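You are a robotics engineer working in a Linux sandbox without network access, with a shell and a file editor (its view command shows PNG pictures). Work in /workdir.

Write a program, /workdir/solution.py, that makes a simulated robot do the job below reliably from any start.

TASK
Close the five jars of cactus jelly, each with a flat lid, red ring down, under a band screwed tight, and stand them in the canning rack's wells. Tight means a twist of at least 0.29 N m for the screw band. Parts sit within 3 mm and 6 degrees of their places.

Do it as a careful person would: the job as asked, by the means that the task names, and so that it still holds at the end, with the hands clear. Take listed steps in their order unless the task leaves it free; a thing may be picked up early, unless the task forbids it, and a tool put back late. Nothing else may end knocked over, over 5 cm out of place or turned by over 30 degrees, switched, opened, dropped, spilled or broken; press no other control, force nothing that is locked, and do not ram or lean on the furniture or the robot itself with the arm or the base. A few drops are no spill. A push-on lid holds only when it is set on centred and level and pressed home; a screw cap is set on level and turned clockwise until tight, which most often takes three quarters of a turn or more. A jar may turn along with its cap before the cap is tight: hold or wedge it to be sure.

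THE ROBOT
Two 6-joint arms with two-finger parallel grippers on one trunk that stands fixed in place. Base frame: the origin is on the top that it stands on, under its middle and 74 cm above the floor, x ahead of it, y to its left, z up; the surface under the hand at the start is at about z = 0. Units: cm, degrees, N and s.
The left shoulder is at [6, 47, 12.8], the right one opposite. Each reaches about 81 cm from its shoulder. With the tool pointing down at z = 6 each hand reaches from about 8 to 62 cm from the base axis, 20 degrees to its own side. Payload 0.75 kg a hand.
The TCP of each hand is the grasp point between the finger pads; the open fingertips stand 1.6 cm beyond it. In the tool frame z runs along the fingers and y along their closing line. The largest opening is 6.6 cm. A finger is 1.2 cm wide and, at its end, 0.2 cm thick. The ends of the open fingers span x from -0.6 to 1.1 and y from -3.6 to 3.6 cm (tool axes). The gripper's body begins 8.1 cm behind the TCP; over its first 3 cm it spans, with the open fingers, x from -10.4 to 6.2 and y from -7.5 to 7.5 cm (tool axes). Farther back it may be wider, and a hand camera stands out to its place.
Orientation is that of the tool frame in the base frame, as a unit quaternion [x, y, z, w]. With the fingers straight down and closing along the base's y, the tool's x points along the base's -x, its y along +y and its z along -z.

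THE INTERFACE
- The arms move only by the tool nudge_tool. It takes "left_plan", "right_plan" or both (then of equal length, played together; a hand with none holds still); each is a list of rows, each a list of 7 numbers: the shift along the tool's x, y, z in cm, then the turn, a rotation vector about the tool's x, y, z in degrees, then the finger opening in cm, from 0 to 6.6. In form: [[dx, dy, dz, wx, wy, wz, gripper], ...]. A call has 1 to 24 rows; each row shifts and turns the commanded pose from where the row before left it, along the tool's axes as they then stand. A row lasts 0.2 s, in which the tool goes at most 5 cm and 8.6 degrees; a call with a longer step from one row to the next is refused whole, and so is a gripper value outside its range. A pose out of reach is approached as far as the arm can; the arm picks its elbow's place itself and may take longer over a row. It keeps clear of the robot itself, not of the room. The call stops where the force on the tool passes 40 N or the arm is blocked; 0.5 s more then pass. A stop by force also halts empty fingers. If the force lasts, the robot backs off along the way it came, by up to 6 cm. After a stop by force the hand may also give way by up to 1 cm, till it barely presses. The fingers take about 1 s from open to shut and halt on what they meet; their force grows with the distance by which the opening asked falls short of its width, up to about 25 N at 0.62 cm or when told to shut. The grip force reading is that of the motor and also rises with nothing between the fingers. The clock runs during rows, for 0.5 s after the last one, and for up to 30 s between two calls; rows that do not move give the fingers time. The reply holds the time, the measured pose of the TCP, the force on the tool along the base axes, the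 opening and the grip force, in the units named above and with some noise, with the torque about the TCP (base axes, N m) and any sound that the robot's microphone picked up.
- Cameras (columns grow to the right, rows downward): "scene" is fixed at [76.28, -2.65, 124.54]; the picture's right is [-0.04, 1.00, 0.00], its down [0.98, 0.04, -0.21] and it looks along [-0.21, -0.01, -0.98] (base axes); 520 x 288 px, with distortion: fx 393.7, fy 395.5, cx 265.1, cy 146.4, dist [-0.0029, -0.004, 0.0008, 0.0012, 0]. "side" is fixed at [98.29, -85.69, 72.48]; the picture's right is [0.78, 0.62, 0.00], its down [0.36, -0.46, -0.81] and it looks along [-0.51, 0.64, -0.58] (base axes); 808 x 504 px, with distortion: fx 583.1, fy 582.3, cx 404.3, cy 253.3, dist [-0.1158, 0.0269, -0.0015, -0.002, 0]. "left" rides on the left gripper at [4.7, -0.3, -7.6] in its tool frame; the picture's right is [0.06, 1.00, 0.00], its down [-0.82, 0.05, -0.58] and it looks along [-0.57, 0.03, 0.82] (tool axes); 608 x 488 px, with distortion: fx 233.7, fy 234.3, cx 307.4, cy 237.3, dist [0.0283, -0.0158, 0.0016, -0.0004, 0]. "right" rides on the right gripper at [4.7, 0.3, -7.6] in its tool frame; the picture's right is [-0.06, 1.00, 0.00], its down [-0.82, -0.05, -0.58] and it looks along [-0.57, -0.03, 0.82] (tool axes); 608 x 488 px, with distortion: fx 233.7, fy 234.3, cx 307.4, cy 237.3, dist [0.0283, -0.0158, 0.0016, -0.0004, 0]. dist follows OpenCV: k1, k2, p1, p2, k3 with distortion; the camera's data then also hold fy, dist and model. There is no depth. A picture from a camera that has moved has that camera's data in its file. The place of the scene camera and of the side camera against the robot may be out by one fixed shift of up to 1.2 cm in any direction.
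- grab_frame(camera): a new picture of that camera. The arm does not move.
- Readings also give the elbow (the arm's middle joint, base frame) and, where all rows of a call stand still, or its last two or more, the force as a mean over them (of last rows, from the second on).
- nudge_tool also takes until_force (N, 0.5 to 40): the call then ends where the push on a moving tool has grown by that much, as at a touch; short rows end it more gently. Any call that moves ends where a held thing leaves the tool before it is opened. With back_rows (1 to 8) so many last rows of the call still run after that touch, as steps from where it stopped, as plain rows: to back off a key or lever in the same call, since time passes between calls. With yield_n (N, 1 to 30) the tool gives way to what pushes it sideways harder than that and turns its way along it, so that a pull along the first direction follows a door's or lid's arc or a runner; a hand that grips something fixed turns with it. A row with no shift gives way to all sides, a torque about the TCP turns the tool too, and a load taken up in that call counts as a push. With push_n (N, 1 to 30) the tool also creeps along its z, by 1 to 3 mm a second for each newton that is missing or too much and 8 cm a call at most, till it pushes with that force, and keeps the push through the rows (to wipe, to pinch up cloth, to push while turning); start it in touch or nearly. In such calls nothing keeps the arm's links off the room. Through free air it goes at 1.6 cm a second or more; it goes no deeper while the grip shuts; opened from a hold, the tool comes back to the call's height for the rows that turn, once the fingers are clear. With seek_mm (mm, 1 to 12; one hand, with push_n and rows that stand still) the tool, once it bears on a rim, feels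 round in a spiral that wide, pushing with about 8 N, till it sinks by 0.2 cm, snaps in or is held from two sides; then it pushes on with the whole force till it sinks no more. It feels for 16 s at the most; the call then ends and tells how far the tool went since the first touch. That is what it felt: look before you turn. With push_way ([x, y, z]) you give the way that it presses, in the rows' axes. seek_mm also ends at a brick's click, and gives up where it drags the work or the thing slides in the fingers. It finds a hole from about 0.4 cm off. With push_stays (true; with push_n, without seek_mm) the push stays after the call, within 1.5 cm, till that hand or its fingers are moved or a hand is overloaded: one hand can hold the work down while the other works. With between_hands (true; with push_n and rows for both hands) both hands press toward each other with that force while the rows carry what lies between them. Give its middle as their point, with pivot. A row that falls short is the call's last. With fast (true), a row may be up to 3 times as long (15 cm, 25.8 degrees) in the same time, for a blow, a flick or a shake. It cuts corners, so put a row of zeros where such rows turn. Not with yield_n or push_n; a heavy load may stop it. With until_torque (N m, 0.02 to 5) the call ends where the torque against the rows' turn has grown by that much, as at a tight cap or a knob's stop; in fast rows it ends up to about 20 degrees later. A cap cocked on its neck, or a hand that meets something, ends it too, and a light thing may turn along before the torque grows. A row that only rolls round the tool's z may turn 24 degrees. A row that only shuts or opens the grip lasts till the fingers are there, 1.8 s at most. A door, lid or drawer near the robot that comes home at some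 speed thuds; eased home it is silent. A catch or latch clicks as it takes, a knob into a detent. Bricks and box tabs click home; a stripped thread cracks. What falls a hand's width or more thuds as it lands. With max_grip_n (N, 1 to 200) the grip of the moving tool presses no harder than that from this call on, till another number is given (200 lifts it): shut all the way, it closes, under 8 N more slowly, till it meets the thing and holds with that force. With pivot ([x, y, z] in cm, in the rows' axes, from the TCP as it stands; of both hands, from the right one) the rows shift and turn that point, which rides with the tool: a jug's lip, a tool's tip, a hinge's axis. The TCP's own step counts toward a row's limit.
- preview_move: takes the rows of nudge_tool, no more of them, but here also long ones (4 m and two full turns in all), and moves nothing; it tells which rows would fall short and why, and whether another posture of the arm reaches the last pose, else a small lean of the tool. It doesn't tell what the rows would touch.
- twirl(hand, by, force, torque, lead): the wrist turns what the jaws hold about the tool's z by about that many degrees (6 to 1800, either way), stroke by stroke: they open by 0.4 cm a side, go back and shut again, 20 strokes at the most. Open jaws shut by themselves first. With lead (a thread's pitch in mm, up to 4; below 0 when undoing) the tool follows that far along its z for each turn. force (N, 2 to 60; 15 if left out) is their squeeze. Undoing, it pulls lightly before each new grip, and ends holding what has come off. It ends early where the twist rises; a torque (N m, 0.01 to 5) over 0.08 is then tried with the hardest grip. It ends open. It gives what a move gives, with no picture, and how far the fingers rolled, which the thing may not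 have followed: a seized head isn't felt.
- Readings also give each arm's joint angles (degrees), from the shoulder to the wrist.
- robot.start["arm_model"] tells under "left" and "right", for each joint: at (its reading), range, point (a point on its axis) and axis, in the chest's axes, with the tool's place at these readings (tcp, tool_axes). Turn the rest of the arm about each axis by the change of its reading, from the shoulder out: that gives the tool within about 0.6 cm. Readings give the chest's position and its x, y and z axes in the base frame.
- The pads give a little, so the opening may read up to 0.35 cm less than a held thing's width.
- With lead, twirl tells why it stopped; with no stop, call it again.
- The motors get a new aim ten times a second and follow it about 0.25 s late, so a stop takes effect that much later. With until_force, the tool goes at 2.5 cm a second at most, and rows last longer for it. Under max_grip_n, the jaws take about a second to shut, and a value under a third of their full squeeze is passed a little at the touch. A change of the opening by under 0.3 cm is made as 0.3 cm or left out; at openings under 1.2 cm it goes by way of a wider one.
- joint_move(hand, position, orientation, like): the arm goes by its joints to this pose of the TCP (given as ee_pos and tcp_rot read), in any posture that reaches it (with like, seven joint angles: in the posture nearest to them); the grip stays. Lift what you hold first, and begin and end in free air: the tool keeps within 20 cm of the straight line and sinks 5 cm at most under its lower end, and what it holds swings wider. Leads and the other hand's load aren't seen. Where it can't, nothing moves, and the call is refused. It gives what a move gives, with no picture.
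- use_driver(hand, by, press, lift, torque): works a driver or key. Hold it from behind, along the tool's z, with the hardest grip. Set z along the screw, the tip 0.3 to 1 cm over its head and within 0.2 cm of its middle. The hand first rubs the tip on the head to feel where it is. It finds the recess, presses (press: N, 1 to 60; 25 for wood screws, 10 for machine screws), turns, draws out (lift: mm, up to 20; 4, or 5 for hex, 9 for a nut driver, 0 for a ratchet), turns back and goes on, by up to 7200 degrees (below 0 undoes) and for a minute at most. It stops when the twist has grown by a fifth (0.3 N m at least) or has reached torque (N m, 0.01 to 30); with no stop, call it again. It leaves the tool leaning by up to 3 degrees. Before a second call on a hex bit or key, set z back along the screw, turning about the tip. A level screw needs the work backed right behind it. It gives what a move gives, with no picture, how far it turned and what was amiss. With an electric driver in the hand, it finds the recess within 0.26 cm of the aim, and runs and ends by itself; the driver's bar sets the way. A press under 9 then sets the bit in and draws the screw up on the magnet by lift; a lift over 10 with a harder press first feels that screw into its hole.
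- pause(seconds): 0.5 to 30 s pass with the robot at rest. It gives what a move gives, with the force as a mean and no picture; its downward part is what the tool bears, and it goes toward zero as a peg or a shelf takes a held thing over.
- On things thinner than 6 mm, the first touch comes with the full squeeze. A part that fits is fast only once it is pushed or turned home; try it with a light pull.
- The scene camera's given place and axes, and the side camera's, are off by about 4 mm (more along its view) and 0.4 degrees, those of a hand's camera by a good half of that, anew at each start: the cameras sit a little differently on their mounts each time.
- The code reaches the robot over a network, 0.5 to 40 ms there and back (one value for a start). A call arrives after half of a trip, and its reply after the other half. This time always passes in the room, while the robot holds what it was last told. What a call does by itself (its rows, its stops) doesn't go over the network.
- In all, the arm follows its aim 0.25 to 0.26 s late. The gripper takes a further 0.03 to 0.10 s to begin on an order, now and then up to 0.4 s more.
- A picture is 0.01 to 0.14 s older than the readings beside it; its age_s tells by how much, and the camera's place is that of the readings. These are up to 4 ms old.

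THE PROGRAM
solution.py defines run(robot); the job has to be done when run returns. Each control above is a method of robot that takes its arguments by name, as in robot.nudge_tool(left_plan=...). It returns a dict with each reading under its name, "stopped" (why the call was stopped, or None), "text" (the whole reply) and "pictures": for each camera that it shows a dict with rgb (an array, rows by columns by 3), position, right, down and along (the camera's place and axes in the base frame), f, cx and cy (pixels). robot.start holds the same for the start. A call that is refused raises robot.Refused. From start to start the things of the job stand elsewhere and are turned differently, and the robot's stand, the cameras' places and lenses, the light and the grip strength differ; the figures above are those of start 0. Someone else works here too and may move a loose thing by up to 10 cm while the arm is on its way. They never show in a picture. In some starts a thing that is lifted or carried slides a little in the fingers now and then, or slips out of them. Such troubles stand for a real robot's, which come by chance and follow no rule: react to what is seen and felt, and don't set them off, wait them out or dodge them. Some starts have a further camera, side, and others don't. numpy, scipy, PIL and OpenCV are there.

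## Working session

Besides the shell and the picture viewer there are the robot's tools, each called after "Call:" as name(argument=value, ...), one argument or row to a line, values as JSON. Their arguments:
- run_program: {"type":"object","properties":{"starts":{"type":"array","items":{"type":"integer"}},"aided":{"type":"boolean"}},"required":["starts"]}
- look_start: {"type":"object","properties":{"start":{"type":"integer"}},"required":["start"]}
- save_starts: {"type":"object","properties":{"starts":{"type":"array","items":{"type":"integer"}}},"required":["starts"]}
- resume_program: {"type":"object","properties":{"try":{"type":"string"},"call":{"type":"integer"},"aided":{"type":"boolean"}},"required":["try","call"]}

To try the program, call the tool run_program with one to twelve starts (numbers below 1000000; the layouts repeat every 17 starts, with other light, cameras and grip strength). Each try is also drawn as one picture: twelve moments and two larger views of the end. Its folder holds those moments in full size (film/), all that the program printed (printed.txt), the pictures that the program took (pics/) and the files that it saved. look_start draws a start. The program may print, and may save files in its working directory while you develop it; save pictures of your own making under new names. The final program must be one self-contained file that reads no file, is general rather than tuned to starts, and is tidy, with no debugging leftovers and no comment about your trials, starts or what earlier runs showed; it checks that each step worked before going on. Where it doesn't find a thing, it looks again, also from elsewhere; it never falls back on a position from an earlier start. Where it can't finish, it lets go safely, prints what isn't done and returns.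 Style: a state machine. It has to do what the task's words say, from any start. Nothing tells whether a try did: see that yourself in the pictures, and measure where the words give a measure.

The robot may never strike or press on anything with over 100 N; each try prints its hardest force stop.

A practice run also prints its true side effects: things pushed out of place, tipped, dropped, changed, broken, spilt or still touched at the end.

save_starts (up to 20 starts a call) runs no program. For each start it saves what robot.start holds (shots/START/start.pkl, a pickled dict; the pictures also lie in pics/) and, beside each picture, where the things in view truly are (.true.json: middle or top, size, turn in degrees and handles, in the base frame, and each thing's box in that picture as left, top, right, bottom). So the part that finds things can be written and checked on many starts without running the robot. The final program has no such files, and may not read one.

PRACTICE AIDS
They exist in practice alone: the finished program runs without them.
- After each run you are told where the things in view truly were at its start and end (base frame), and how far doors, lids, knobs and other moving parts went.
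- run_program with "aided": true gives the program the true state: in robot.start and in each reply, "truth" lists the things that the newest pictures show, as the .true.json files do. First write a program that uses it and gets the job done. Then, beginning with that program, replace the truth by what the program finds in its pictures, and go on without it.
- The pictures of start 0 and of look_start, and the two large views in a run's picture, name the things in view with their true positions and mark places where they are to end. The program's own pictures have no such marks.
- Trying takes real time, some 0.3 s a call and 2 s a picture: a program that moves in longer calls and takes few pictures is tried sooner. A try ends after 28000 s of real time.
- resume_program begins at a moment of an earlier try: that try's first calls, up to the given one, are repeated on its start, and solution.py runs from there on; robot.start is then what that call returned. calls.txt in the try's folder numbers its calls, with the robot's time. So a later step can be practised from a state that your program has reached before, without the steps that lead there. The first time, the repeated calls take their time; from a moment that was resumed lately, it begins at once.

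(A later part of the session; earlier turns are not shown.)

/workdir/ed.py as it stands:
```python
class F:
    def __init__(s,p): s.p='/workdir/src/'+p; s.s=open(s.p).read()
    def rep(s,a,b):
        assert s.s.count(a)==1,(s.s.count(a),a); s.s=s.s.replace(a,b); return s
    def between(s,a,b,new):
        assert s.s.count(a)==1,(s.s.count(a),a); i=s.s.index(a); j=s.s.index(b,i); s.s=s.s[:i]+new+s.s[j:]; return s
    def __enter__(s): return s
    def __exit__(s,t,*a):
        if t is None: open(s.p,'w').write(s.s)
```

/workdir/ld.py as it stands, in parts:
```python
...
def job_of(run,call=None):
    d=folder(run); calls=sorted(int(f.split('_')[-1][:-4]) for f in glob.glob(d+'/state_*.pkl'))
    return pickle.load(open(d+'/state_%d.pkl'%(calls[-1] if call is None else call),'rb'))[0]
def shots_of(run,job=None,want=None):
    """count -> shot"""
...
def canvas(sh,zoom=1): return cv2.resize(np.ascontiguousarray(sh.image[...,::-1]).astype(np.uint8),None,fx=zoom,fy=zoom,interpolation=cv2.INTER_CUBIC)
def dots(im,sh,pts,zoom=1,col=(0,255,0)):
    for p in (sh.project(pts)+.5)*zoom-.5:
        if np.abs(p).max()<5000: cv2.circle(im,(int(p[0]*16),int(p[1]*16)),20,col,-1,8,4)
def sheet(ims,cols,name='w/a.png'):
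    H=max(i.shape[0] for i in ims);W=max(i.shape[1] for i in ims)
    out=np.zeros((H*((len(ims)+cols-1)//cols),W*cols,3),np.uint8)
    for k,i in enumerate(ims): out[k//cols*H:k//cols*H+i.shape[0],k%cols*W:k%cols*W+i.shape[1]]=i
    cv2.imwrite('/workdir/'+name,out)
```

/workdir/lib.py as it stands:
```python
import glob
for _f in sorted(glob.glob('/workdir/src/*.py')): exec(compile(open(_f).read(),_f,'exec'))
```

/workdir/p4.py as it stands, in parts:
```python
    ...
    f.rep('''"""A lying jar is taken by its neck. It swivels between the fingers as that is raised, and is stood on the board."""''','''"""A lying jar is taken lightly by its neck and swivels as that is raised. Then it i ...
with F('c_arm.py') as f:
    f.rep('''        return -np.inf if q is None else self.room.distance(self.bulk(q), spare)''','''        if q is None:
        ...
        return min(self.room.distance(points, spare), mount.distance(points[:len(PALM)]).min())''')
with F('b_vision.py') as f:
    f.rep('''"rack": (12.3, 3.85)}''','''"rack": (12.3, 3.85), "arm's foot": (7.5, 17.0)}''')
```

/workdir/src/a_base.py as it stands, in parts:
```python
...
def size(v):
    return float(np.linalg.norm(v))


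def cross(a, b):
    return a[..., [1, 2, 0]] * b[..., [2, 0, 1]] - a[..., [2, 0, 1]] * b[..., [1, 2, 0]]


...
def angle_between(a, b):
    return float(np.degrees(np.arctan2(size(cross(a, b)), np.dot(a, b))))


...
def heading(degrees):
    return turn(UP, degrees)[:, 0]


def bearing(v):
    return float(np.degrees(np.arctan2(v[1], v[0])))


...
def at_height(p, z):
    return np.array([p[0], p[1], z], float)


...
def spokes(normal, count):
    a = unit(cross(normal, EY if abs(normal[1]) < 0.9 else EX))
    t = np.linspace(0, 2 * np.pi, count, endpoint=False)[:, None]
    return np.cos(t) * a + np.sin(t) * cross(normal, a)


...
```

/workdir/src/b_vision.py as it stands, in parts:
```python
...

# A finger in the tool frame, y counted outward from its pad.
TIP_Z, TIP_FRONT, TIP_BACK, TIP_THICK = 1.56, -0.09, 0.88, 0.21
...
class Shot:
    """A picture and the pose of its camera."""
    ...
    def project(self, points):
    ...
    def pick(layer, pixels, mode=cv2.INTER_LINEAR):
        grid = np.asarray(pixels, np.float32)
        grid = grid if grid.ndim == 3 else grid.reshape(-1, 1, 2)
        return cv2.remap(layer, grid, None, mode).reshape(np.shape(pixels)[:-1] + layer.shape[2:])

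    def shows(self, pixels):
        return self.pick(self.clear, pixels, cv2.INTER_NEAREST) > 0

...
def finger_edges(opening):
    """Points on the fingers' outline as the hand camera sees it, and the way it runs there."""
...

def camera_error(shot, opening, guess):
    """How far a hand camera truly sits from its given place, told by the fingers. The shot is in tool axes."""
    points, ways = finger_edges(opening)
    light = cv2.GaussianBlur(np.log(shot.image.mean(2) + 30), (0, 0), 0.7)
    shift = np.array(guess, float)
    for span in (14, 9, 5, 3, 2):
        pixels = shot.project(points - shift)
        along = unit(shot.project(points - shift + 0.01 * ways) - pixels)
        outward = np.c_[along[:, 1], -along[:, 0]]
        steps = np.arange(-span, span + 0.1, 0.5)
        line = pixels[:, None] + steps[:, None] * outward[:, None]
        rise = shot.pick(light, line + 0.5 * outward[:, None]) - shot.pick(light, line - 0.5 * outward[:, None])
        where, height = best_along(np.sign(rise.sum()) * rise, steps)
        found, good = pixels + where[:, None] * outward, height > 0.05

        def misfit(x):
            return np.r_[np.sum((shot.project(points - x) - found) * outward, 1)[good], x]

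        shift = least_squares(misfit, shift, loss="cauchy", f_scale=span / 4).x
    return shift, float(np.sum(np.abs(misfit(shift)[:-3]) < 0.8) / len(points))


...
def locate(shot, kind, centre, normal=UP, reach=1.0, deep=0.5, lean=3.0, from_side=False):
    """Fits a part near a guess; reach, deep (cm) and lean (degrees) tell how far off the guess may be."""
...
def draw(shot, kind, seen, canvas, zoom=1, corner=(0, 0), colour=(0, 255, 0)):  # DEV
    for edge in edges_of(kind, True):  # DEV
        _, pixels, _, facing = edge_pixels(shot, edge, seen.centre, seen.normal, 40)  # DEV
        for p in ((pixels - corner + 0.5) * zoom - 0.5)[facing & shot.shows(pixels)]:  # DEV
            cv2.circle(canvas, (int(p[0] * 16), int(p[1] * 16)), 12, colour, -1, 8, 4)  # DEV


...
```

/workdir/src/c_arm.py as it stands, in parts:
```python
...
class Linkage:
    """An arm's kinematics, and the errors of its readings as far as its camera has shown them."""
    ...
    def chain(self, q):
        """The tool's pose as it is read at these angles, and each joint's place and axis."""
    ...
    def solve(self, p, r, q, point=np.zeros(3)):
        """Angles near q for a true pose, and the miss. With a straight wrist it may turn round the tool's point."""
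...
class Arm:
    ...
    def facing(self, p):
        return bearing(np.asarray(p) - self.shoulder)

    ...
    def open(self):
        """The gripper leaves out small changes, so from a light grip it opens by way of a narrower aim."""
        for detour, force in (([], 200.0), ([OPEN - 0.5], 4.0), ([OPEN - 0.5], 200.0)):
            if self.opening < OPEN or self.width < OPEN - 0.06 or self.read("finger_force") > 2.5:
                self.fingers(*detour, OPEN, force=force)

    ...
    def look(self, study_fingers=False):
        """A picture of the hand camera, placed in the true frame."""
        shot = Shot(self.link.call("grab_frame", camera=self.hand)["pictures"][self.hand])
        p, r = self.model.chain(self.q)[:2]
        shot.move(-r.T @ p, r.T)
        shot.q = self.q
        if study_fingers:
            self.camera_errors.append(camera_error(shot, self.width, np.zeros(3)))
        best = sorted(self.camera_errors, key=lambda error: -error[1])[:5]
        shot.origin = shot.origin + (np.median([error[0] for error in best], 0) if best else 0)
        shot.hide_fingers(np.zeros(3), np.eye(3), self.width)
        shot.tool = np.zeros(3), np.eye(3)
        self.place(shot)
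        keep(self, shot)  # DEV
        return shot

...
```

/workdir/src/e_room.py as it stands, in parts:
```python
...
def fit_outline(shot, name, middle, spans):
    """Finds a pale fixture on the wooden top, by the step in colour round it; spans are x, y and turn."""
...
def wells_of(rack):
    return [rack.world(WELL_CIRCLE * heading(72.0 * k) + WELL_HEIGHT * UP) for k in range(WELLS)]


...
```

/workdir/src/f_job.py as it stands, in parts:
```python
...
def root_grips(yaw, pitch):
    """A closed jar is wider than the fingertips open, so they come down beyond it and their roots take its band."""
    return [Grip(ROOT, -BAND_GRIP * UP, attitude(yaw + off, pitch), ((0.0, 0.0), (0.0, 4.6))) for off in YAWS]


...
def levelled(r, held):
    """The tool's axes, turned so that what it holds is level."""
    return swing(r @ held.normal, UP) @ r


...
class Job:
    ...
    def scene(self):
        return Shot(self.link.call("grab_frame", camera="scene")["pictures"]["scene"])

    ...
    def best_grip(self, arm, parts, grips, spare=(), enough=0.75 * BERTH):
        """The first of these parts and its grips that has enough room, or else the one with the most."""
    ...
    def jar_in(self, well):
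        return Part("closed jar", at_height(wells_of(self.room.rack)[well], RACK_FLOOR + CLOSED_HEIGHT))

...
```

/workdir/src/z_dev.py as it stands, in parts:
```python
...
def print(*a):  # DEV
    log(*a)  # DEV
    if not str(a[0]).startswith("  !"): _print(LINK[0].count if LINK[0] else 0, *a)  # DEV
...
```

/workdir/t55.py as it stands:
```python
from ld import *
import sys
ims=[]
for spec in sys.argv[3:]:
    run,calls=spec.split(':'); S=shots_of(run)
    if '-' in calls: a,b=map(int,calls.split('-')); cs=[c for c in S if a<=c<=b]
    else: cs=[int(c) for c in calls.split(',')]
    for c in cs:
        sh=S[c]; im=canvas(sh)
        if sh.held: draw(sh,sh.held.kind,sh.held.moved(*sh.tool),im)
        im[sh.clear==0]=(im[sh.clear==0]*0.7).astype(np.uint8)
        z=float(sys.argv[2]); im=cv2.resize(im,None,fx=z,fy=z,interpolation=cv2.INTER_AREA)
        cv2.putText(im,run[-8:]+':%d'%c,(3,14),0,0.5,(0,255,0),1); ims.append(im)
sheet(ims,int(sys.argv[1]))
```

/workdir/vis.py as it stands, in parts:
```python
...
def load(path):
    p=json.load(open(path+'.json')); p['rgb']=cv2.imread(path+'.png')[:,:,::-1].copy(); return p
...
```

View /workdir/w/a.png

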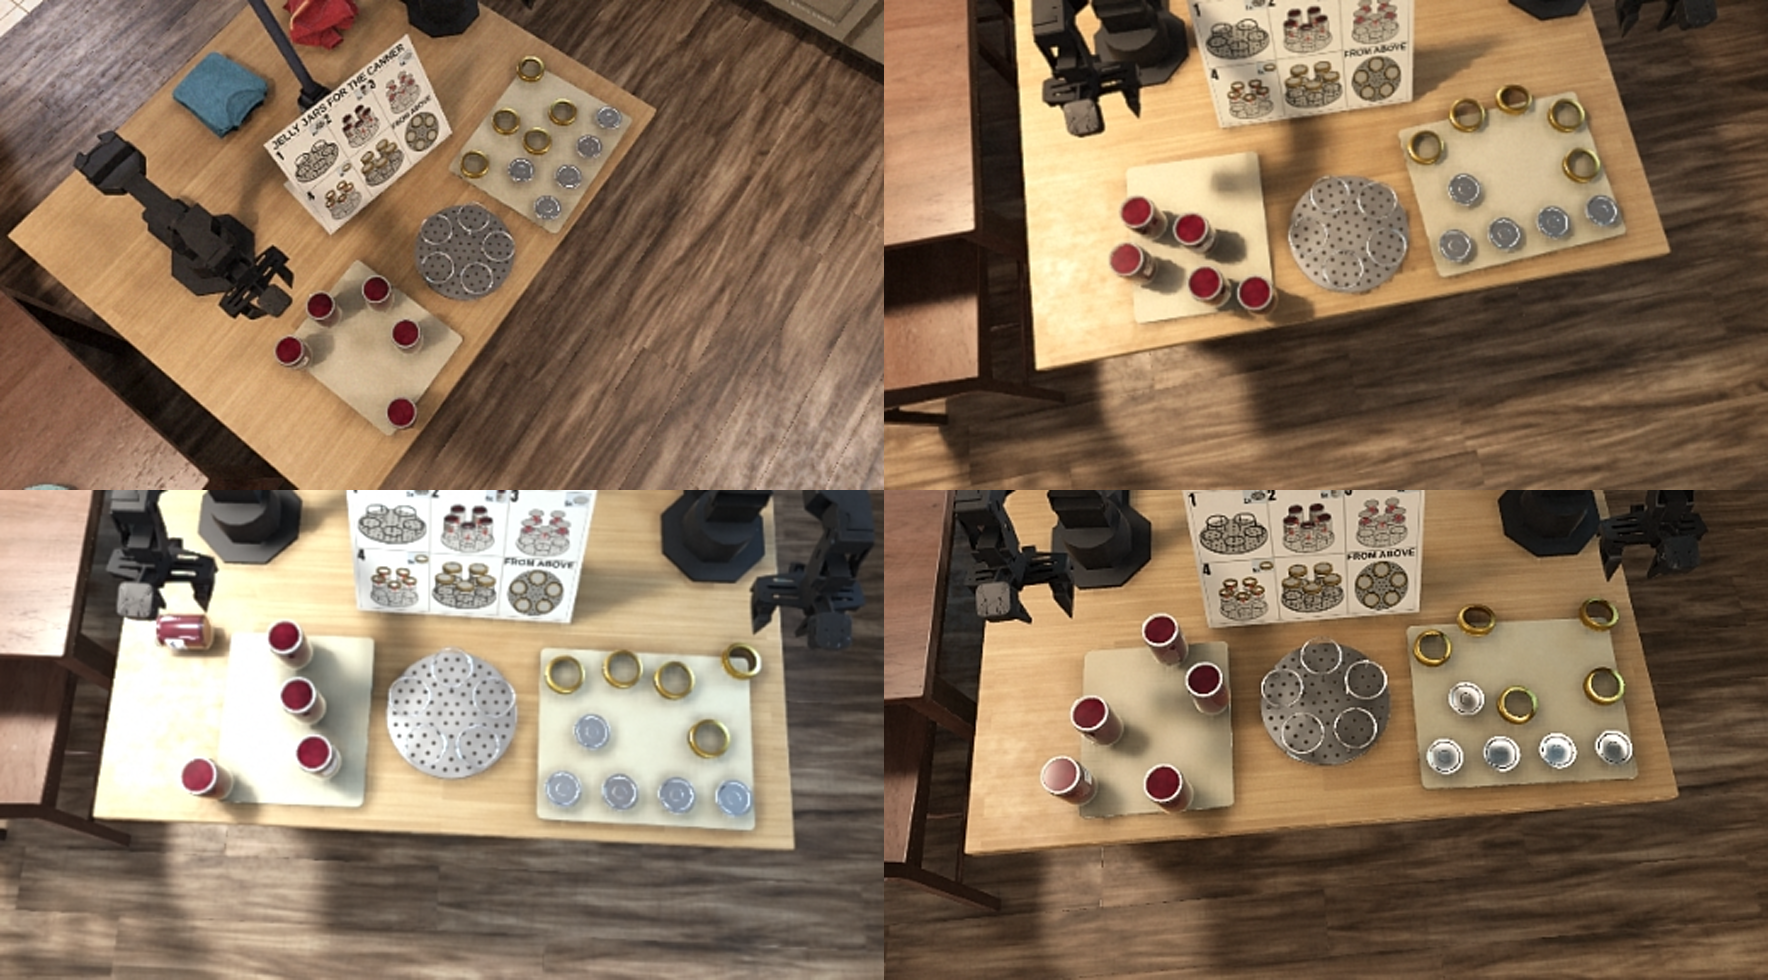

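```bash
cd /workdir && cat > t67.py <<'E'
from ld import *
ims=[]
for n in range(17):
    s=pickle.load(open('shots/%d/start.pkl'%n,'rb')); sh=Shot(s['pictures']['scene'])
    L=[Linkage(s,h) for h in ('right','left')]
    print(n,s['chest position'],L[0].points[0],L[1].points[0],L[0].points[1],sh.origin,sh.image.shape, 'side' in s['pictures'])
    row=[]
    for l in L:
        st=np.arange(-16,16,0.2); x,y=np.meshgrid(st+l.points[0][0],st+l.points[0][1],indexing='ij')
        px=sh.project(np.dstack([x,y,0*x+0.5])); row.append(sh.pick(sh.image,px)[...,::-1].astype(np.uint8))
    ims.append(np.hstack(row))
sheet(ims,5)
E
python t67.py
```

```text
0 [0.01, 0.02, 12.79] [  6.01 -46.98   7.99] [ 6.01 47.02  7.99] [  6.01 -46.98  12.79] [ 76.28  -2.65 124.54] (288, 520, 3) True
1 [-0.01, 0.0, 12.8] [  5.98 -47.     8.  ] [ 6. 47.  8.] [  5.98 -47.    12.8 ] [ 76.06 -32.56 117.48] (288, 520, 3) True
2 [-0.02, -0.0, 12.78] [  5.97 -47.     7.98] [ 5.99 47.    7.98] [  5.97 -47.    12.78] [ 84.08 -50.67 145.8 ] (288, 520, 3) True
3 [-0.0, -0.0, 12.79] [  5.99 -47.     7.99] [ 6.01 47.    7.99] [  5.99 -47.    12.79] [ 95.51 -17.91 114.92] (288, 520, 3) True
4 [0.0, -0.01, 12.81] [  6.   -47.01   8.01] [ 6.   46.99  8.01] [  6.   -47.01  12.81] [ 71.53 -23.91 123.  ] (288, 520, 3) True
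5 [0.0, 0.02, 12.82] [  5.99 -46.98   8.02] [ 6.01 47.02  8.02] [  5.99 -46.98  12.82] [ 79.96   9.98 121.67] (288, 520, 3) True
6 [-0.01, 0.01, 12.81] [  5.98 -46.99   8.01] [ 6.   47.01  8.01] [  5.98 -46.99  12.81] [ 87.31  11.04 128.1 ] (288, 520, 3) True
7 [0.01, -0.0, 12.82] [  6.   -47.     8.02] [ 6.02 47.    8.02] [  6.   -47.    12.82] [ 83.86 -15.88 116.14] (288, 520, 3) True
8 [-0.0, -0.01, 12.8] [  5.99 -47.01   8.  ] [ 6.01 46.99  8.  ] [  5.99 -47.01  12.8 ] [ 91.85  -2.06 151.81] (288, 520, 3) True
9 [0.0, 0.01, 12.8] [  6.   -46.99   8.  ] [ 6.   47.01  8.  ] [  6.   -46.99  12.8 ] [ 92.15  -6.12 119.89] (288, 520, 3) True
10 [-0.0, -0.0, 12.8] [  5.99 -47.     8.  ] [ 6.01 47.    8.  ] [  5.99 -47.    12.8 ] [ 77.83  22.15 120.63] (288, 520, 3) True
11 [-0.01, -0.01, 12.79] [  5.98 -47.01   7.99] [ 6.   46.99  7.99] [  5.98 -47.01  12.79] [ 57.46 -15.45 121.39] (288, 520, 3) True
12 [-0.0, 0.01, 12.81] [  5.99 -46.99   8.01] [ 6.01 47.01  8.01] [  5.99 -46.99  12.81] [103.43  -7.32 144.56] (288, 520, 3) True
13 [-0.0, 0.0, 12.81] [  5.99 -47.     8.01] [ 6.01 47.    8.01] [  5.99 -47.    12.81] [ 87.   -17.56 115.99] (288, 520, 3) True
14 [-0.01, -0.0, 12.8] [  5.98 -47.     8.  ] [ 6. 47.  8.] [  5.98 -47.    12.8 ] [ 93.64  -3.98 150.57] (288, 520, 3) True
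15 [0.01, 0.02, 12.79] [  6.   -46.98   7.99] [ 6.02 47.02  7.99] [  6.   -46.98  12.79] [ 71.26 -19.38 124.35] (288, 520, 3) True
16 [-0.01, 0.01, 12.8] [  5.98 -46.99   8.  ] [ 6.   47.01  8.  ] [  5.98 -46.99  12.8 ] [108.55 -32.67 146.65] (288, 520, 3) True
```

View /workdir/w/a.png

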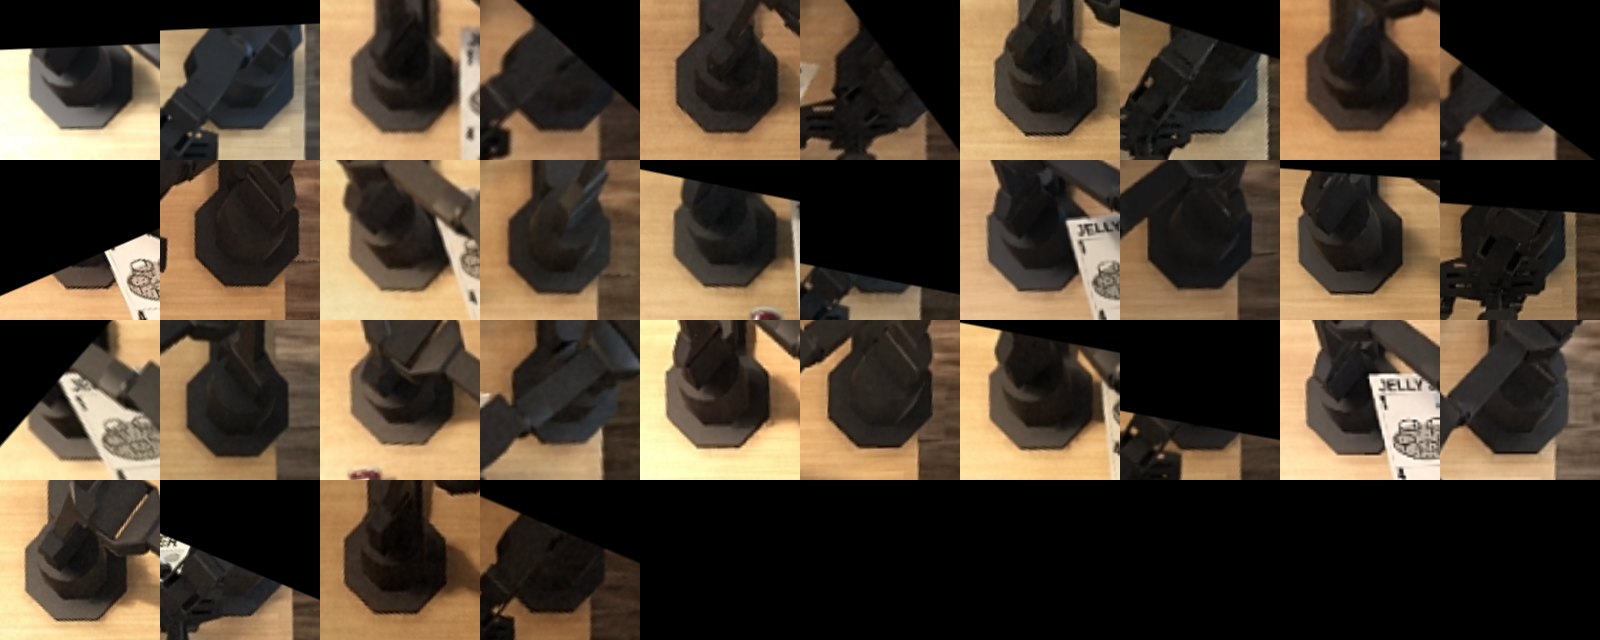

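```bash
cd /workdir && python - <<'E'
from ed import *
with F('b_vision.py') as f:
    f.between("def camera_error(shot, opening, guess):","    light = cv2","""def plate_edges(feet):
    \"\"\"The same for the front halves of the octagonal plates that the arms stand on.\"\"\"
    outward = np.repeat([heading(angle) for angle in range(-90, 91, 45)], 9, 0)
    ways = cross(UP, outward)
    points = PLATE_RADIUS * outward + np.tile(np.linspace(-3.2, 3.2, 9), 5)[:, None] * ways
    return np.vstack([points + at_height(foot, 0.0) for foot in feet]), np.vstack([ways] * len(feet))


def camera_error(shot, points, ways, spans):
    \"\"\"How far a camera truly sits from its given place, told by edges of the robot, which are sought so many pixels wide.\"\"\"
""")
    f.rep("""    shift = np.array(guess, float)
    for span in (14, 9, 5, 3, 2):""","""    shift = np.zeros(3)
    for span in spans:""")
    f.rep("# A finger in the tool frame","PLATE_RADIUS = 10.0\n\n# A finger in the tool frame")
with F('c_arm.py') as f:
    f.rep("camera_error(shot, self.width, np.zeros(3))","camera_error(shot, *finger_edges(self.width), (14, 9, 5, 3, 2))")
E
cat > t68.py <<'E'
from ld import *
import lib,sys
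def pic(f):
    j=json.load(open(f[:-4]+'.json')); j['rgb']=cv2.imread(f)[...,::-1]; return j
feet=[np.array([6,47,0.]),np.array([6,-47,0.])]
def true_rack(n):
    tr=json.load(open(glob.glob('shots/%d/pics/*scene.true.json'%n)[0])); tr=tr['things'] if isinstance(tr,dict) else tr
    return np.array([t for t in tr if 'rack' in t['name']][0]['centre'])
cases=[(n,glob.glob('shots/%d/pics/*scene.png'%n)[0]) for n in range(17)]+[(n,sorted(glob.glob('runs/086_start%d/pics/*scene.png'%n))[-1]) for n in (0,1,2,3,4,5,7,8,9,13,15,16)]
for R in map(float,sys.argv[1:]):
    lib.PLATE_RADIUS=R; errs=[]
    for n,f in cases:
        sh=Shot(pic(f)); r0=fit_outline(sh,'rack',(*true_rack(n)[:2],0),(3,3,0)).origin
        shift,q=camera_error(sh,*plate_edges(feet),(7,5,3,2,1.5)); sh.origin=sh.origin+shift
        r=fit_outline(sh,'rack',(*true_rack(n)[:2],0),(3,3,0)).origin
        errs.append(np.r_[(r0-true_rack(n))[:2],(r-true_rack(n))[:2],q])
        if len(sys.argv)==2: print(n,shift,'%.2f'%q,errs[-1][:2],errs[-1][2:4])
    errs=np.array(errs); print(R,errs.mean(0),errs.std(0))
E
OMP_NUM_THREADS=1 python t68.py 10.0; OMP_NUM_THREADS=1 python t68.py 10.2 10.4 10.6
```

```text
0 [ 0.09 -0.42 -0.79] 0.64 [-0.65  0.15] [-0.25 -0.25]
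1 [-0.15 -0.23 -0.18] 0.70 [0.   0.65] [-0.15  0.4 ]
2 [-0.17 -1.21  0.07] 0.69 [-0.4   1.35] [-0.55  0.15]
3 [-0.29 -0.96  0.68] 0.60 [0.55 1.2 ] [-0.15  0.25]
4 [0.01 0.6  0.  ] 0.70 [-0.15 -0.55] [-0.1   0.15]
5 [ 0.78 -1.03 -0.34] 0.43 [-0.9  1.2] [-0.15  0.25]
6 [-0.46  0.27 -0.22] 0.66 [-0.25  0.  ] [-0.65  0.25]
7 [-0.87 -1.68 -3.13] 0.52 [-0.8  0.4] [-0.8  -1.45]
8 [ 0.13  0.49 -0.73] 0.64 [-0.55 -0.3 ] [-0.25  0.25]
9 [-1.29  1.43 -1.24] 0.53 [ 0.3  -1.35] [-0.35 -0.05]
10 [0.6  0.05 3.32] 0.48 [1.05 0.  ] [ 1.05 -0.8 ]
11 [ 1.19 -0.46 -0.47] 0.73 [-1.45  0.65] [-0.25  0.15]
12 [ 0.33  0.35 -0.62] 0.80 [-0.65  0.  ] [0.  0.4]
13 [ 0.02 -0.31 -0.6 ] 0.61 [-0.5  0.4] [-0.4  0.1]
14 [-0.78  0.78 -0.43] 0.67 [ 0.   -0.55] [-0.8   0.25]
15 [-0.87  1.41  2.53] 0.52 [ 0.95 -0.65] [-0.5   0.95]
16 [-0.37  1.05 -0.04] 0.76 [ 0.25 -1.2 ] [ 0.   -0.15]
0 [ 0.44 -0.18  0.01] 0.80 [-0.65  0.  ] [-0.25 -0.15]
1 [ 0.4  -0.67  0.49] 0.58 [-0.1   0.55] [ 0.15 -0.15]
2 [ 0.37 -1.15 -0.54] 0.57 [-0.4   1.35] [0. 0.]
3 [-0.17 -1.09  0.6 ] 0.73 [0.4 1.2] [0.   0.15]
4 [0.09 0.53 0.14] 0.64 [-0.15 -0.55] [-0.1  0. ]
5 [ 0.14 -1.55 -0.71] 0.41 [-0.6  1.4] [-0.35  0.05]
7 [-0.9  -1.61 -3.01] 0.38 [-0.8  0.4] [-0.8  -1.35]
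8 [ 0.24  0.54 -0.65] 0.58 [-0.65 -0.25] [-0.25  0.4 ]
9 [ 0.13  1.66 -0.28] 0.50 [ 0.3  -1.65] [0.45 0.1 ]
13 [ 0.22 -0.36 -0.34] 0.58 [-0.4  0.4] [-0.1  0. ]
15 [-0.71  1.48  0.78] 0.39 [ 0.8  -0.65] [-0.15  0.8 ]
16 [0.53 0.93 1.19] 0.74 [ 0.3  -1.35] [0.15 0.  ]
10.0 [-0.18  0.08 -0.19  0.02  0.61] [0.58 0.86 0.37 0.5  0.12]
10.2 [-0.18  0.08  0.07  0.05  0.67] [0.58 0.86 0.35 0.38 0.15]
10.4 [-0.18  0.08  0.33  0.05  0.68] [0.58 0.86 0.35 0.35 0.14]
10.6 [-0.18  0.08  0.7   0.01  0.62] [0.58 0.86 0.45 0.47 0.11]
```

```bash
cd /workdir && python - <<'E'
from ed import *
with F('b_vision.py') as f:
    f.rep("PLATE_RADIUS = 10.0","PLATE_RADIUS = 10.2")
    f.rep("outward, height > 0.05\n","outward, (height > 0.05) & shot.shows(pixels)\n")
    f.rep("""            return np.r_[np.sum((shot.project(points - x) - found) * outward, 1)[good], x]""","""            return np.r_[np.sum((shot.project(points - x) - found) * outward, 1)[good], np.tile(x / 4, 16)]""")
    f.rep("misfit(shift)[:-3]","misfit(shift)[:-48]")
E
sed -i "s/shift,q=camera_error/rm=Room.__new__(Room); rm.card=fit_outline(sh, 'card', (28, -5, 0), (14, 16, 24)); rm.hide_card(sh); shift,q=camera_error/" t68.py; OMP_NUM_THREADS=1 python t68.py 10.2
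```

```text
0 [ 0.35 -0.22 -0.66] 0.84 [-0.65  0.15] [-0.15 -0.15]
1 [ 0.16 -0.32  0.04] 0.71 [0.   0.65] [0.15 0.25]
2 [ 0.05 -1.26  0.06] 0.68 [-0.4   1.35] [-0.4   0.15]
3 [-0.18 -0.87  0.42] 0.73 [0.55 1.2 ] [0.15 0.4 ]
4 [ 0.24  0.66 -0.03] 0.67 [-0.15 -0.55] [0.15 0.15]
5 [ 0.89 -1.04 -0.66] 0.42 [-0.9  1.2] [0.15 0.3 ]
6 [-0.1   0.13 -0.06] 0.72 [-0.25  0.  ] [-0.4   0.15]
7 [ 0.85 -0.99 -0.52] 0.50 [-0.8  0.4] [ 0.25 -0.55]
8 [ 0.37  0.33 -0.65] 0.72 [-0.55 -0.3 ] [0.   0.15]
9 [-0.82  1.67 -0.9 ] 0.67 [ 0.3  -1.35] [-0.1  0.2]
10 [-0.9   0.57 -0.21] 0.60 [1.05 0.  ] [0.15 0.65]
11 [ 1.33 -0.45 -0.72] 0.81 [-1.45  0.65] [-0.15  0.15]
12 [ 0.41  0.36 -0.9 ] 0.98 [-0.65  0.  ] [0.15 0.4 ]
13 [ 0.22 -0.21 -0.66] 0.67 [-0.5  0.4] [-0.15  0.25]
14 [-0.46  0.67 -0.26] 0.72 [ 0.   -0.55] [-0.4   0.15]
15 [-0.67  1.46  2.38] 0.59 [ 0.95 -0.65] [-0.4   1.05]
16 [0.   1.11 0.14] 0.80 [ 0.25 -1.2 ] [0.3 0.2]
0 [ 0.45 -0.16 -0.44] 0.94 [-0.65  0.  ] [ 0.   -0.15]
1 [ 0.62 -0.73  0.44] 0.54 [-0.1   0.55] [ 0.4  -0.15]
2 [ 0.62 -1.26 -0.47] 0.57 [-0.4   1.35] [0.25 0.  ]
3 [-0.12 -1.    0.09] 0.70 [0.4 1.2] [0.25 0.15]
4 [ 0.11  0.61 -0.25] 0.60 [-0.15 -0.55] [0.05 0.15]
5 [ 0.78 -1.07 -0.78] 0.34 [-0.6  1.4] [0.2 0.6]
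7 [ 0.7  -0.97 -0.6 ] 0.37 [-0.8  0.4] [ 0.15 -0.55]
8 [ 0.36  0.31 -0.7 ] 0.64 [-0.65 -0.25] [-0.15  0.1 ]
9 [-0.04  1.8  -0.98] 0.67 [ 0.3  -1.65] [0.7 0.2]
13 [ 0.23 -0.2  -0.64] 0.59 [-0.4  0.4] [-0.1   0.15]
15 [-0.31  1.27  1.12] 0.46 [ 0.8  -0.65] [0.1  0.65]
16 [0.24 1.12 0.43] 0.79 [ 0.3  -1.35] [ 0.25 -0.15]
10.2 [-0.18  0.08  0.05  0.17  0.66] [0.58 0.86 0.25 0.32 0.15]
```

```bash
cd /workdir && awk '$1>=895 && $1<=934' runs/086_start3/log.txt | cut -c1-200; cat > t69.py <<'E'
from ld import *
job=job_of('086_start3',921); st=pickle.load(open('runs/086_start3/state_921.pkl','rb'))[1]; arm,well,pitch=st.args; print(well,pitch,arm.hand,arm.held.centre,arm.held.normal,arm.bias,arm.model.limits)
ring=wells_of(job.room.rack)[well]; held=arm.held; arm.held=None
grip=job.best_grip(arm,[job.jar_in(well)],lambda jar: root_grips(arm.facing(ring),pitch),[job.room.rack])[1]; arm.held=held
r=levelled(grip.r,held); print(ring,bearing(grip.ahead)-arm.facing(ring),angle_between(r[:,2],-UP))
for a,u in ((0,2),(0.1,0.8),(0.1,-1.5),(0.6,0.8),(0.6,-1.5),(0,-2.85)):
    q=arm.model.solve(ring+a*grip.ahead+u*UP-r@held.foot,r,arm.q,held.foot); print(a,u,q)
print(arm.model.chain(np.array([0,0,11.,0,0,0]))[2])
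for q2 in (0,5,11,15,20,25,30,35,40,50): p=arm.model.chain(np.array([0,0,q2,0,0,0.]))[2]; print(q2,'%.2f'%size(p[4]-p[1]),end='; ')
E
python t69.py; awk '$1>=921 && $1<=938' runs/086_start3/calls.txt | cut -c1-100; ls runs/086_start3 | head -5;  ls runs/086_start3 | grep -v state_
```

```text
895 work shows band off 0.01 rise 0.38 lean 0.8
895 top band [38.23 16.22 11.06] lean 0.8 q 0.70 1.00 | true [37.9, 16.2, 10.2] d [0.34 0.01 0.03] tilt 0
895 plan [('0.45', 0, 'l', 62), ('0.36', 1, 'l', 32)]
895 == take_closed_jar t 1356 real 1995
901 well 0 [60.09 -1.25  3.65] moved [ 0.15 -0.06  0.  ] [-0.    0.   -0.13] {0: 0.69}
907 closed [-0.   -0.06 -0.18] q 0.65 0.85
913 closed [-0.05  0.03 -0.02] q 0.56 0.84
919 at [ 0.07  0.03 -0.04] [ 0.8 -0.8  2.6]
921 == stow t 1394 real 2033
921   ! little room left 1.48
930 probe [ 0.07 -0.07  0.  ] foot [ 0.39 -0.33 -0.46] F [ 4.5 -2.9  0.4] 6.12
934   ! 934 ['row 1 (row 1: the arm is stretched; short by 1.2 cm and 1.0 degrees)']
934 probe [ 0.45 -0.4   0.  ] foot [ 1.02 -0.81  5.61] F [-1.9  1.9 -4. ] 6.12
0 62.0 left [ 0.36  0.   -4.32] [-0.88  0.   -0.47] [-0.14 -0.31  0.19  0.56 -0.31 -0.41] [[-175.  175.]
 [-104.   70.]
 [   2.  178.]
 [-175.  175.]
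 [-105.  126.]
 [-175.  175.]]
[60.09 -1.25  3.65] 0.0 61.96298256898637
0 2 (array([40.38, 60.05, 28.43,  2.39, 30.83,  1.47]), 8.920924606800082e-05)
0.1 0.8 (array([40.38, 60.61, 29.63,  2.35, 29.07,  1.51]), 0.00016280408076896284)
0.1 -1.5 (array([40.38, 61.13, 33.  ,  2.2 , 25.18,  1.67]), 0.0005355043698015228)
0.6 0.8 (array([40.38, 64.34, 22.25,  2.43, 32.73,  1.42]), 0.00019964945169894635)
0.6 -1.5 (array([40.38, 64.04, 27.23,  2.32, 28.04,  1.54]), 0.00023196725514735363)
0 -2.85 (array([40.39, 61.28, 35.3 ,  2.05, 22.73,  1.84]), 0.0010120431531609264)
[[ 6.01 47.    7.99]
 [ 6.01 47.   12.79]
 [11.96 46.99 42.8 ]
 [15.78 46.99 62.43]
 [17.69 47.   72.24]
 [19.68 46.99 82.52]]
0 60.30; 5 60.50; 11 60.59; 15 60.56; 20 60.41; 25 60.15; 30 59.78; 35 59.29; 40 58.69; 50 57.15; 921 1394.3 s nudge_tool
922 1397.5 s nudge_tool
923 1401.4 s nudge_tool
924 1405.5 s nudge_tool
925 1407.6 s nudge_tool
926 1409.0 s nudge_tool
927 1409.7 s nudge_tool
928 1410.4 s nudge_tool
929 1411.2 s nudge_tool
930 1413.7 s nudge_tool
931 1415.2 s nudge_tool
932 1416.0 s nudge_tool
933 1416.7 s nudge_tool
934 1417.5 s nudge_tool
935 1418.4 s nudge_tool
936 1419.6 s nudge_tool
937 1420.8 s nudge_tool
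938 1422.2 s nudge_tool
calls.txt
film
film.png
log.txt
pics
calls.txt
film
film.png
log.txt
pics
printed.txt
shots.pkl
solution.py
```

```bash
cd /workdir && f(){ awk -v a=$2 -v b=$3 '$1>=a && $1<=b' runs/086_start$1/log.txt | grep -v "^[0-9]*   roll" | cut -c1-170; }; f 0 268 312 | grep -v "==\|top\|work"; f 9 215 245 | grep -v "==\|top\|work"; echo; f 5 440 480 | grep -v "top\|work"; f 7 925 962 | grep -v "top\|work"; OMP_NUM_THREADS=1 python t55.py 4 0.7 086_start0:272-281 086_start9:218-227 086_start15:492-501
```

```text
268 twists wedged [ 0.3   0.46  0.33  0.3   0.17  0.25  0.31  0.29  0.19  0.06 -0.    0.14] 0.13577402453682086
273 plan [('0.24', 4, 'l', 62), ('0.19', 1, 'l', 44), ('0.18', 3, 'l', 32), ('0.37', 0, 'r', 32), ('0.18', 2, 'l', 32), ('0.36', 3, 'l', 32)]
281 Trouble: the well is not where it was
283 plan [('0.24', 4, 'l', 54), ('0.19', 1, 'l', 44), ('0.18', 3, 'l', 32), ('0.37', 0, 'r', 32), ('0.18', 2, 'l', 32), ('0.36', 3, 'l', 32)]
291 Trouble: the well is not where it was
293 plan [('0.17', 3, 'l', 32), ('0.17', 0, 'r', 32), ('0.31', 1, 'l', 44), ('0.17', 3, 'l', 32), ('0.18', 4, 'r', 32), ('0.18', 2, 'l', 32), ('0.36', 3, 'l', 32)]
301 Trouble: the well is not where it was
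303 plan [('0.17', 2, 'l', 32), ('0.17', 0, 'r', 32), ('0.31', 1, 'l', 44), ('0.17', 3, 'l', 32), ('0.18', 4, 'r', 32), ('0.19', 2, 'l', 32), ('0.36', 3, 'l', 32)]
305 well 2 [42.68  3.61  3.65] moved [0.16 0.2  0.  ] [-0.13  0.1  -0.01] {0: 0.56, 1: 0.63, 2: 0.41, 3: 0.52, 4: 0.7}
308 closed [-0.04  0.06  0.14] q 0.76 1.00
311 closed [-0.   -0.03 -0.09] q 0.76 0.57
219 plan [('0.26', 0, 'l', 62), ('0.17', 3, 'l', 32), ('0.19', 4, 'r', 32), ('0.17', 2, 'l', 32), ('0.32', 1, 'l', 32), ('0.34', 3, 'l', 32)]
227 Trouble: the well is not where it was
229 plan [('0.22', 4, 'l', 54), ('0.17', 2, 'l', 32), ('0.29', 0, 'r', 32), ('0.17', 2, 'l', 32), ('0.32', 1, 'l', 32), ('0.34', 3, 'l', 32)]
237 Trouble: the well is not where it was
239 plan [('0.17', 2, 'l', 32), ('0.26', 0, 'l', 62), ('0.22', 3, 'l', 32), ('0.20', 4, 'r', 32), ('0.34', 3, 'l', 32), ('0.32', 1, 'l', 32)]
241 well 2 [42.23  4.88  3.65] moved [ 0.28 -0.02  0.  ] [ 0.01 -0.16 -0.17] {0: 0.6, 1: 0.56, 2: 0.39, 3: 0.44, 4: 0.86}
243 closed [-0.07  0.05  0.01] q 0.79 1.00
245 closed [ 0.1  -0.01  0.01] q 0.69 0.59

444 probe [ 0.06 -0.08  0.  ] foot [ 1.21 -0.97  2.01] F [-3.1  4.6 20.3] 6.32
448 probe [ 0.38 -0.47  0.  ] foot [ 1.18 -1.15  1.8 ] F [ 4.4 -3.5 28.4] 6.24
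456 probe [-0.22  0.27 -0.  ] foot [ 0.24 -0.34  1.15] F [-5.6  5.1 26.2] 6.04
460 probe [0.49 0.27 0.  ] foot [ 0.7  -0.92  1.3 ] F [-6.3  1.1 26.5] 6.04
464 probe [-0.36 -0.42  0.  ] foot [ 0.51 -0.59  1.12] F [-2.9  5.  27.2] 6.04
468 probe [ 0.69 -0.86  0.  ] foot [ 1.3  -1.71  1.41] F [-4.6  7.4 25.8] 6.04
469 Trouble: the jar does not go into its ring
469 == regroup t 745 real 1146
470 == bring_jar t 747 real 1151
480 == inspect_station t 765 real 1188
925 == inspect_closed_jar t 1391 real 1988
927 plan [('0.00', 2, 'l', 54), ('0.57', 1, 'l', 44)]
929 == next_step t 1398 real 1996
929 == stand_up t 1398 real 1996
932 lying lying jar [ 22.51 -38.4    3.4 ] lean 90.0 q 0.54 1.00 | true [28.3, -37.9, 3.4] d [-0.99 -0.41 -0.  ] tilt 90
932   ! little room right 0.08
938 lying lying jar [ 22.55 -38.24   3.4 ] lean 90.0 q 0.48 0.82 | true [28.3, -37.9, 3.4] d [-0.95 -0.27  0.  ] tilt 90
938   ! little room right -0.07
938 Trouble: the right hand has no room to take the next part
938 == regroup t 1417 real 2015
939 == take_stock t 1420 real 2017
939 == next_step t 1420 real 2017
939 == stand_up t 1420 real 2017
944 lying lying jar [ 22.5  -38.38   3.4 ] lean 90.0 q 0.53 1.00 | true [28.3, -37.9, 3.4] d [-1.01 -0.4  -0.  ] tilt 90
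944   ! little room right 0.07
950 lying lying jar [ 22.54 -38.24   3.4 ] lean 90.0 q 0.47 0.83 | true [28.3, -37.9, 3.4] d [-0.96 -0.28  0.  ] tilt 90
950   ! little room right -0.06
950 Trouble: the right hand has no room to take the next part
950 == regroup t 1445 real 2040
951 == take_stock t 1448 real 2042
951 == next_step t 1448 real 2042
951 == stand_up t 1448 real 2042
956 lying lying jar [ 22.52 -38.41   3.4 ] lean 90.0 q 0.50 1.00 | true [28.3, -37.9, 3.4] d [-0.98 -0.42 -0.  ] tilt 90
956   ! little room right 0.09
961 lying lying jar [ 22.53 -38.21   3.4 ] lean 90.0 q 0.53 0.82 | true [28.3, -37.9, 3.4] d [-0.97 -0.24  0.  ] tilt 90
961   ! little room right -0.05
961 Trouble: the right hand has no room to take the next part
961 == regroup t 1471 real 2065
962 == take_stock t 1474 real 2067
962 == next_step t 1474 real 2067
962 == stand_up t 1474 real 2067
```

View /workdir/w/a.png

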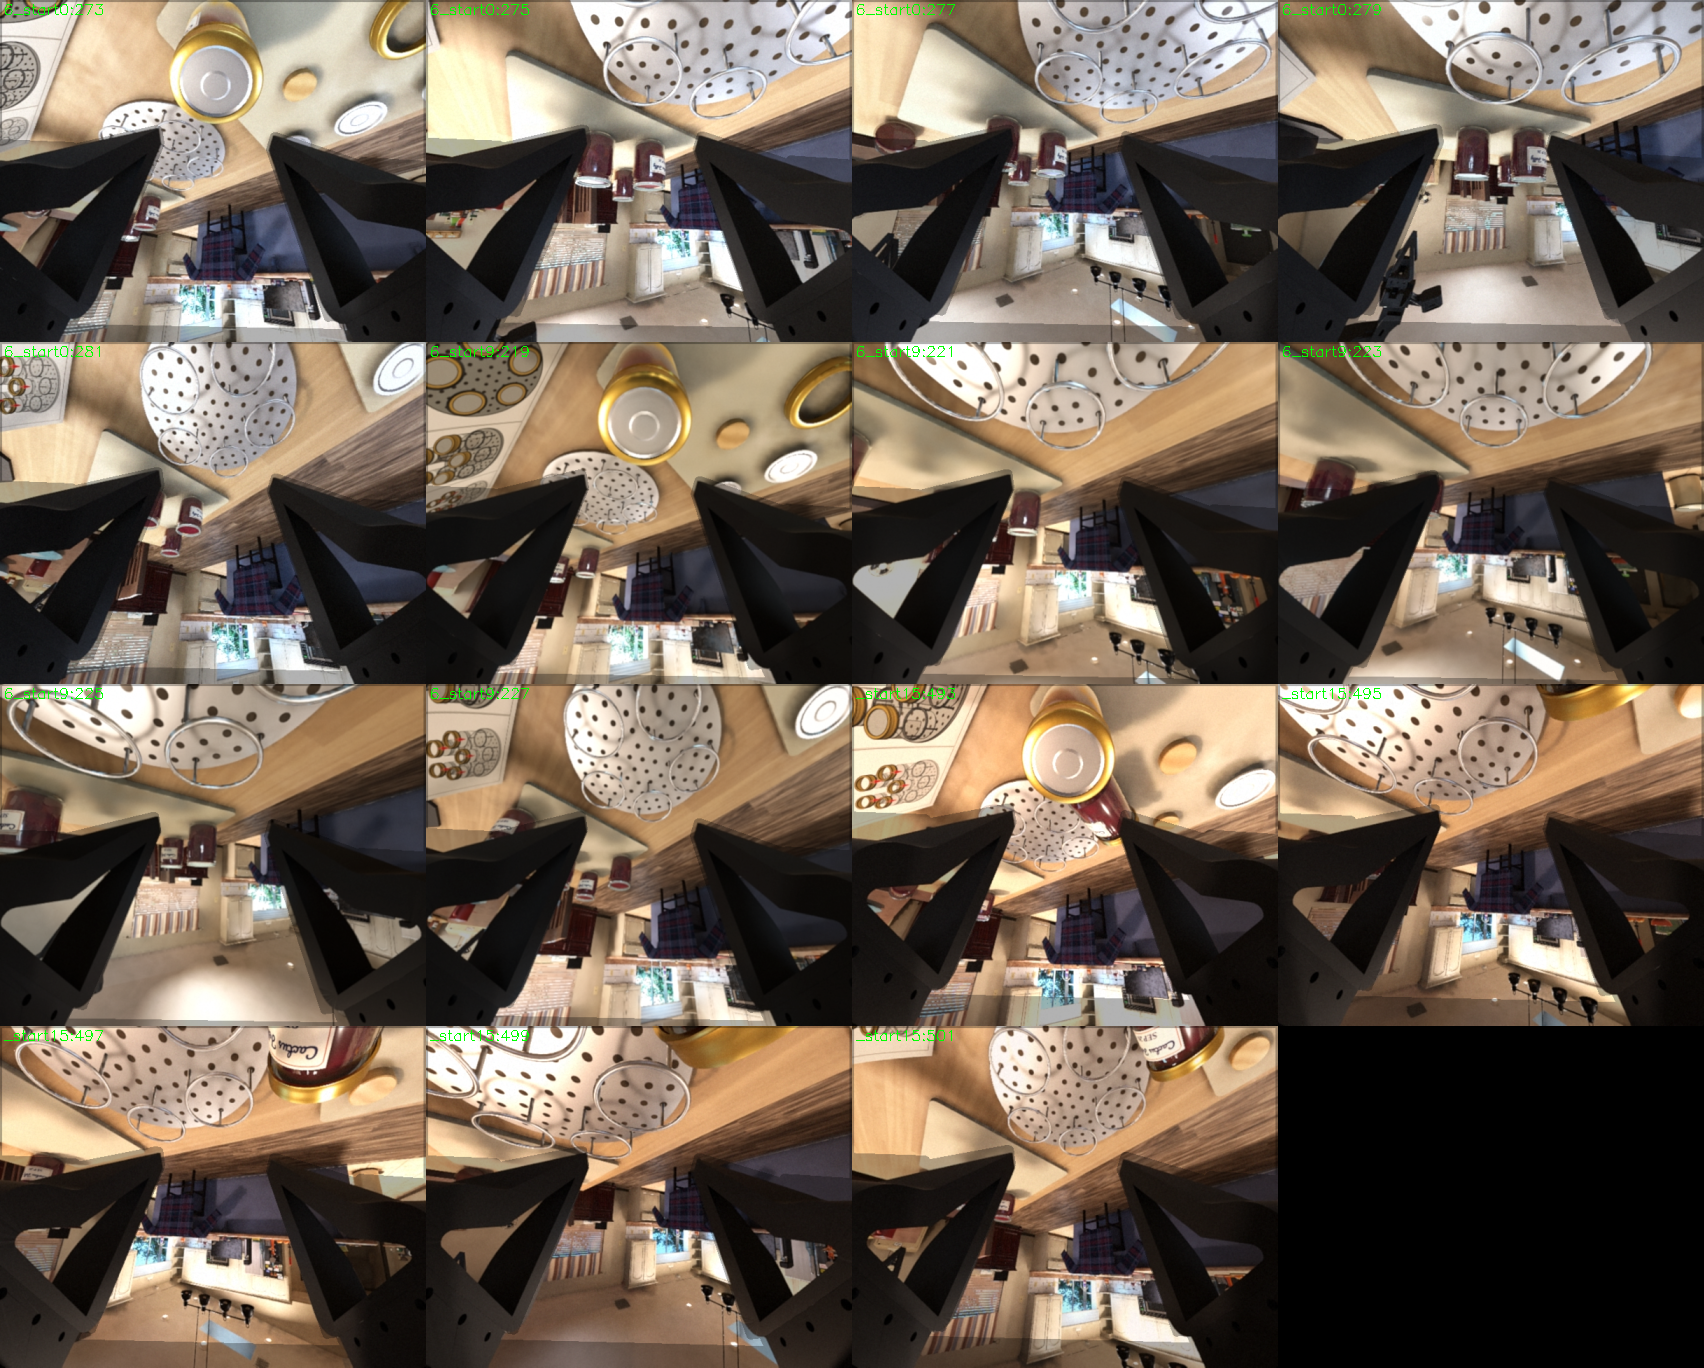

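```bash
cd /workdir && cat > t70.py <<'E'
from ld import *
ims=[]
for run,st,cs in (('086_start0',273,(275,277,279)),('086_start9',219,(221,223,225)),('086_start15',493,(495,497,499))):
    job=job_of(run,st); S=shots_of(run,want=lambda c,h:c in cs)
    for c in cs:
        sh=S[c]; im=canvas(sh)
        out=[]
        for k,w in enumerate(wells_of(job.room.rack)):
            p=locate(sh,'well',w,UP,0.8,0.5,1.0)
            if p.shown>0.3:
                out.append('%d %s q%.2f %.2f'%(k,p.centre-w,p.quality,p.shown)); draw(sh,'well',p,im); dots(im,sh,w+3.75*spokes(UP,20),col=(0,0,255))
        print(run,c,out); ims.append(im[:260])
sheet(ims,3)
E
OMP_NUM_THREADS=1 python t70.py
```

```text
086_start0 275 ['0 [-0.16  0.11  0.02] q0.70 1.00', '1 [ 0.3  -0.07 -0.41] q0.45 0.43', '4 [-0.04 -0.04 -0.1 ] q0.56 1.00']
086_start0 277 ['0 [-0.11  0.04 -0.07] q0.65 1.00', '1 [-0.29 -0.03  0.07] q0.58 1.00', '3 [ 0.58 -0.34 -0.91] q0.51 0.37', '4 [ 0.05 -0.1  -0.2 ] q0.69 1.00']
086_start0 279 ['0 [-0.15  0.12 -0.05] q0.54 1.00', '4 [-0.07  0.08 -0.02] q0.45 1.00']
086_start9 221 ['0 [-0.06  0.04  0.09] q0.58 1.00', '1 [ 0.68  0.11 -0.64] q0.57 0.44', '4 [-0.03  0.14  0.16] q0.49 0.71']
086_start9 223 ['0 [-0.19  0.12  0.11] q0.61 1.00', '1 [ 0.1   0.09 -0.02] q0.55 0.77', '4 [-0.08 -0.01 -0.06] q0.63 0.64']
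086_start9 225 ['0 [-0.05  0.19  0.06] q0.50 1.00', '4 [-0.01  0.15  0.07] q0.58 1.00']
086_start15 495 ['0 [-0.11  0.26  0.11] q0.65 0.90', '1 [-0.17  0.22  0.1 ] q0.46 1.00', '4 [-0.01  0.34  0.15] q0.56 1.00']
086_start15 497 ['0 [-0.17  0.19  0.08] q0.69 1.00', '1 [-0.05  0.09 -0.05] q0.53 1.00', '4 [-0.11  0.16  0.04] q0.62 1.00']
086_start15 499 ['0 [-0.05  0.24  0.07] q0.69 0.89', '1 [-0.13  0.3   0.1 ] q0.36 1.00', '2 [-0.15 -0.35 -0.38] q0.51 0.32', '3 [0.01 0.97 0.5 ] q0.34 0.38', '4 [0.   0.08 0.01] q0.60 1.00']
```

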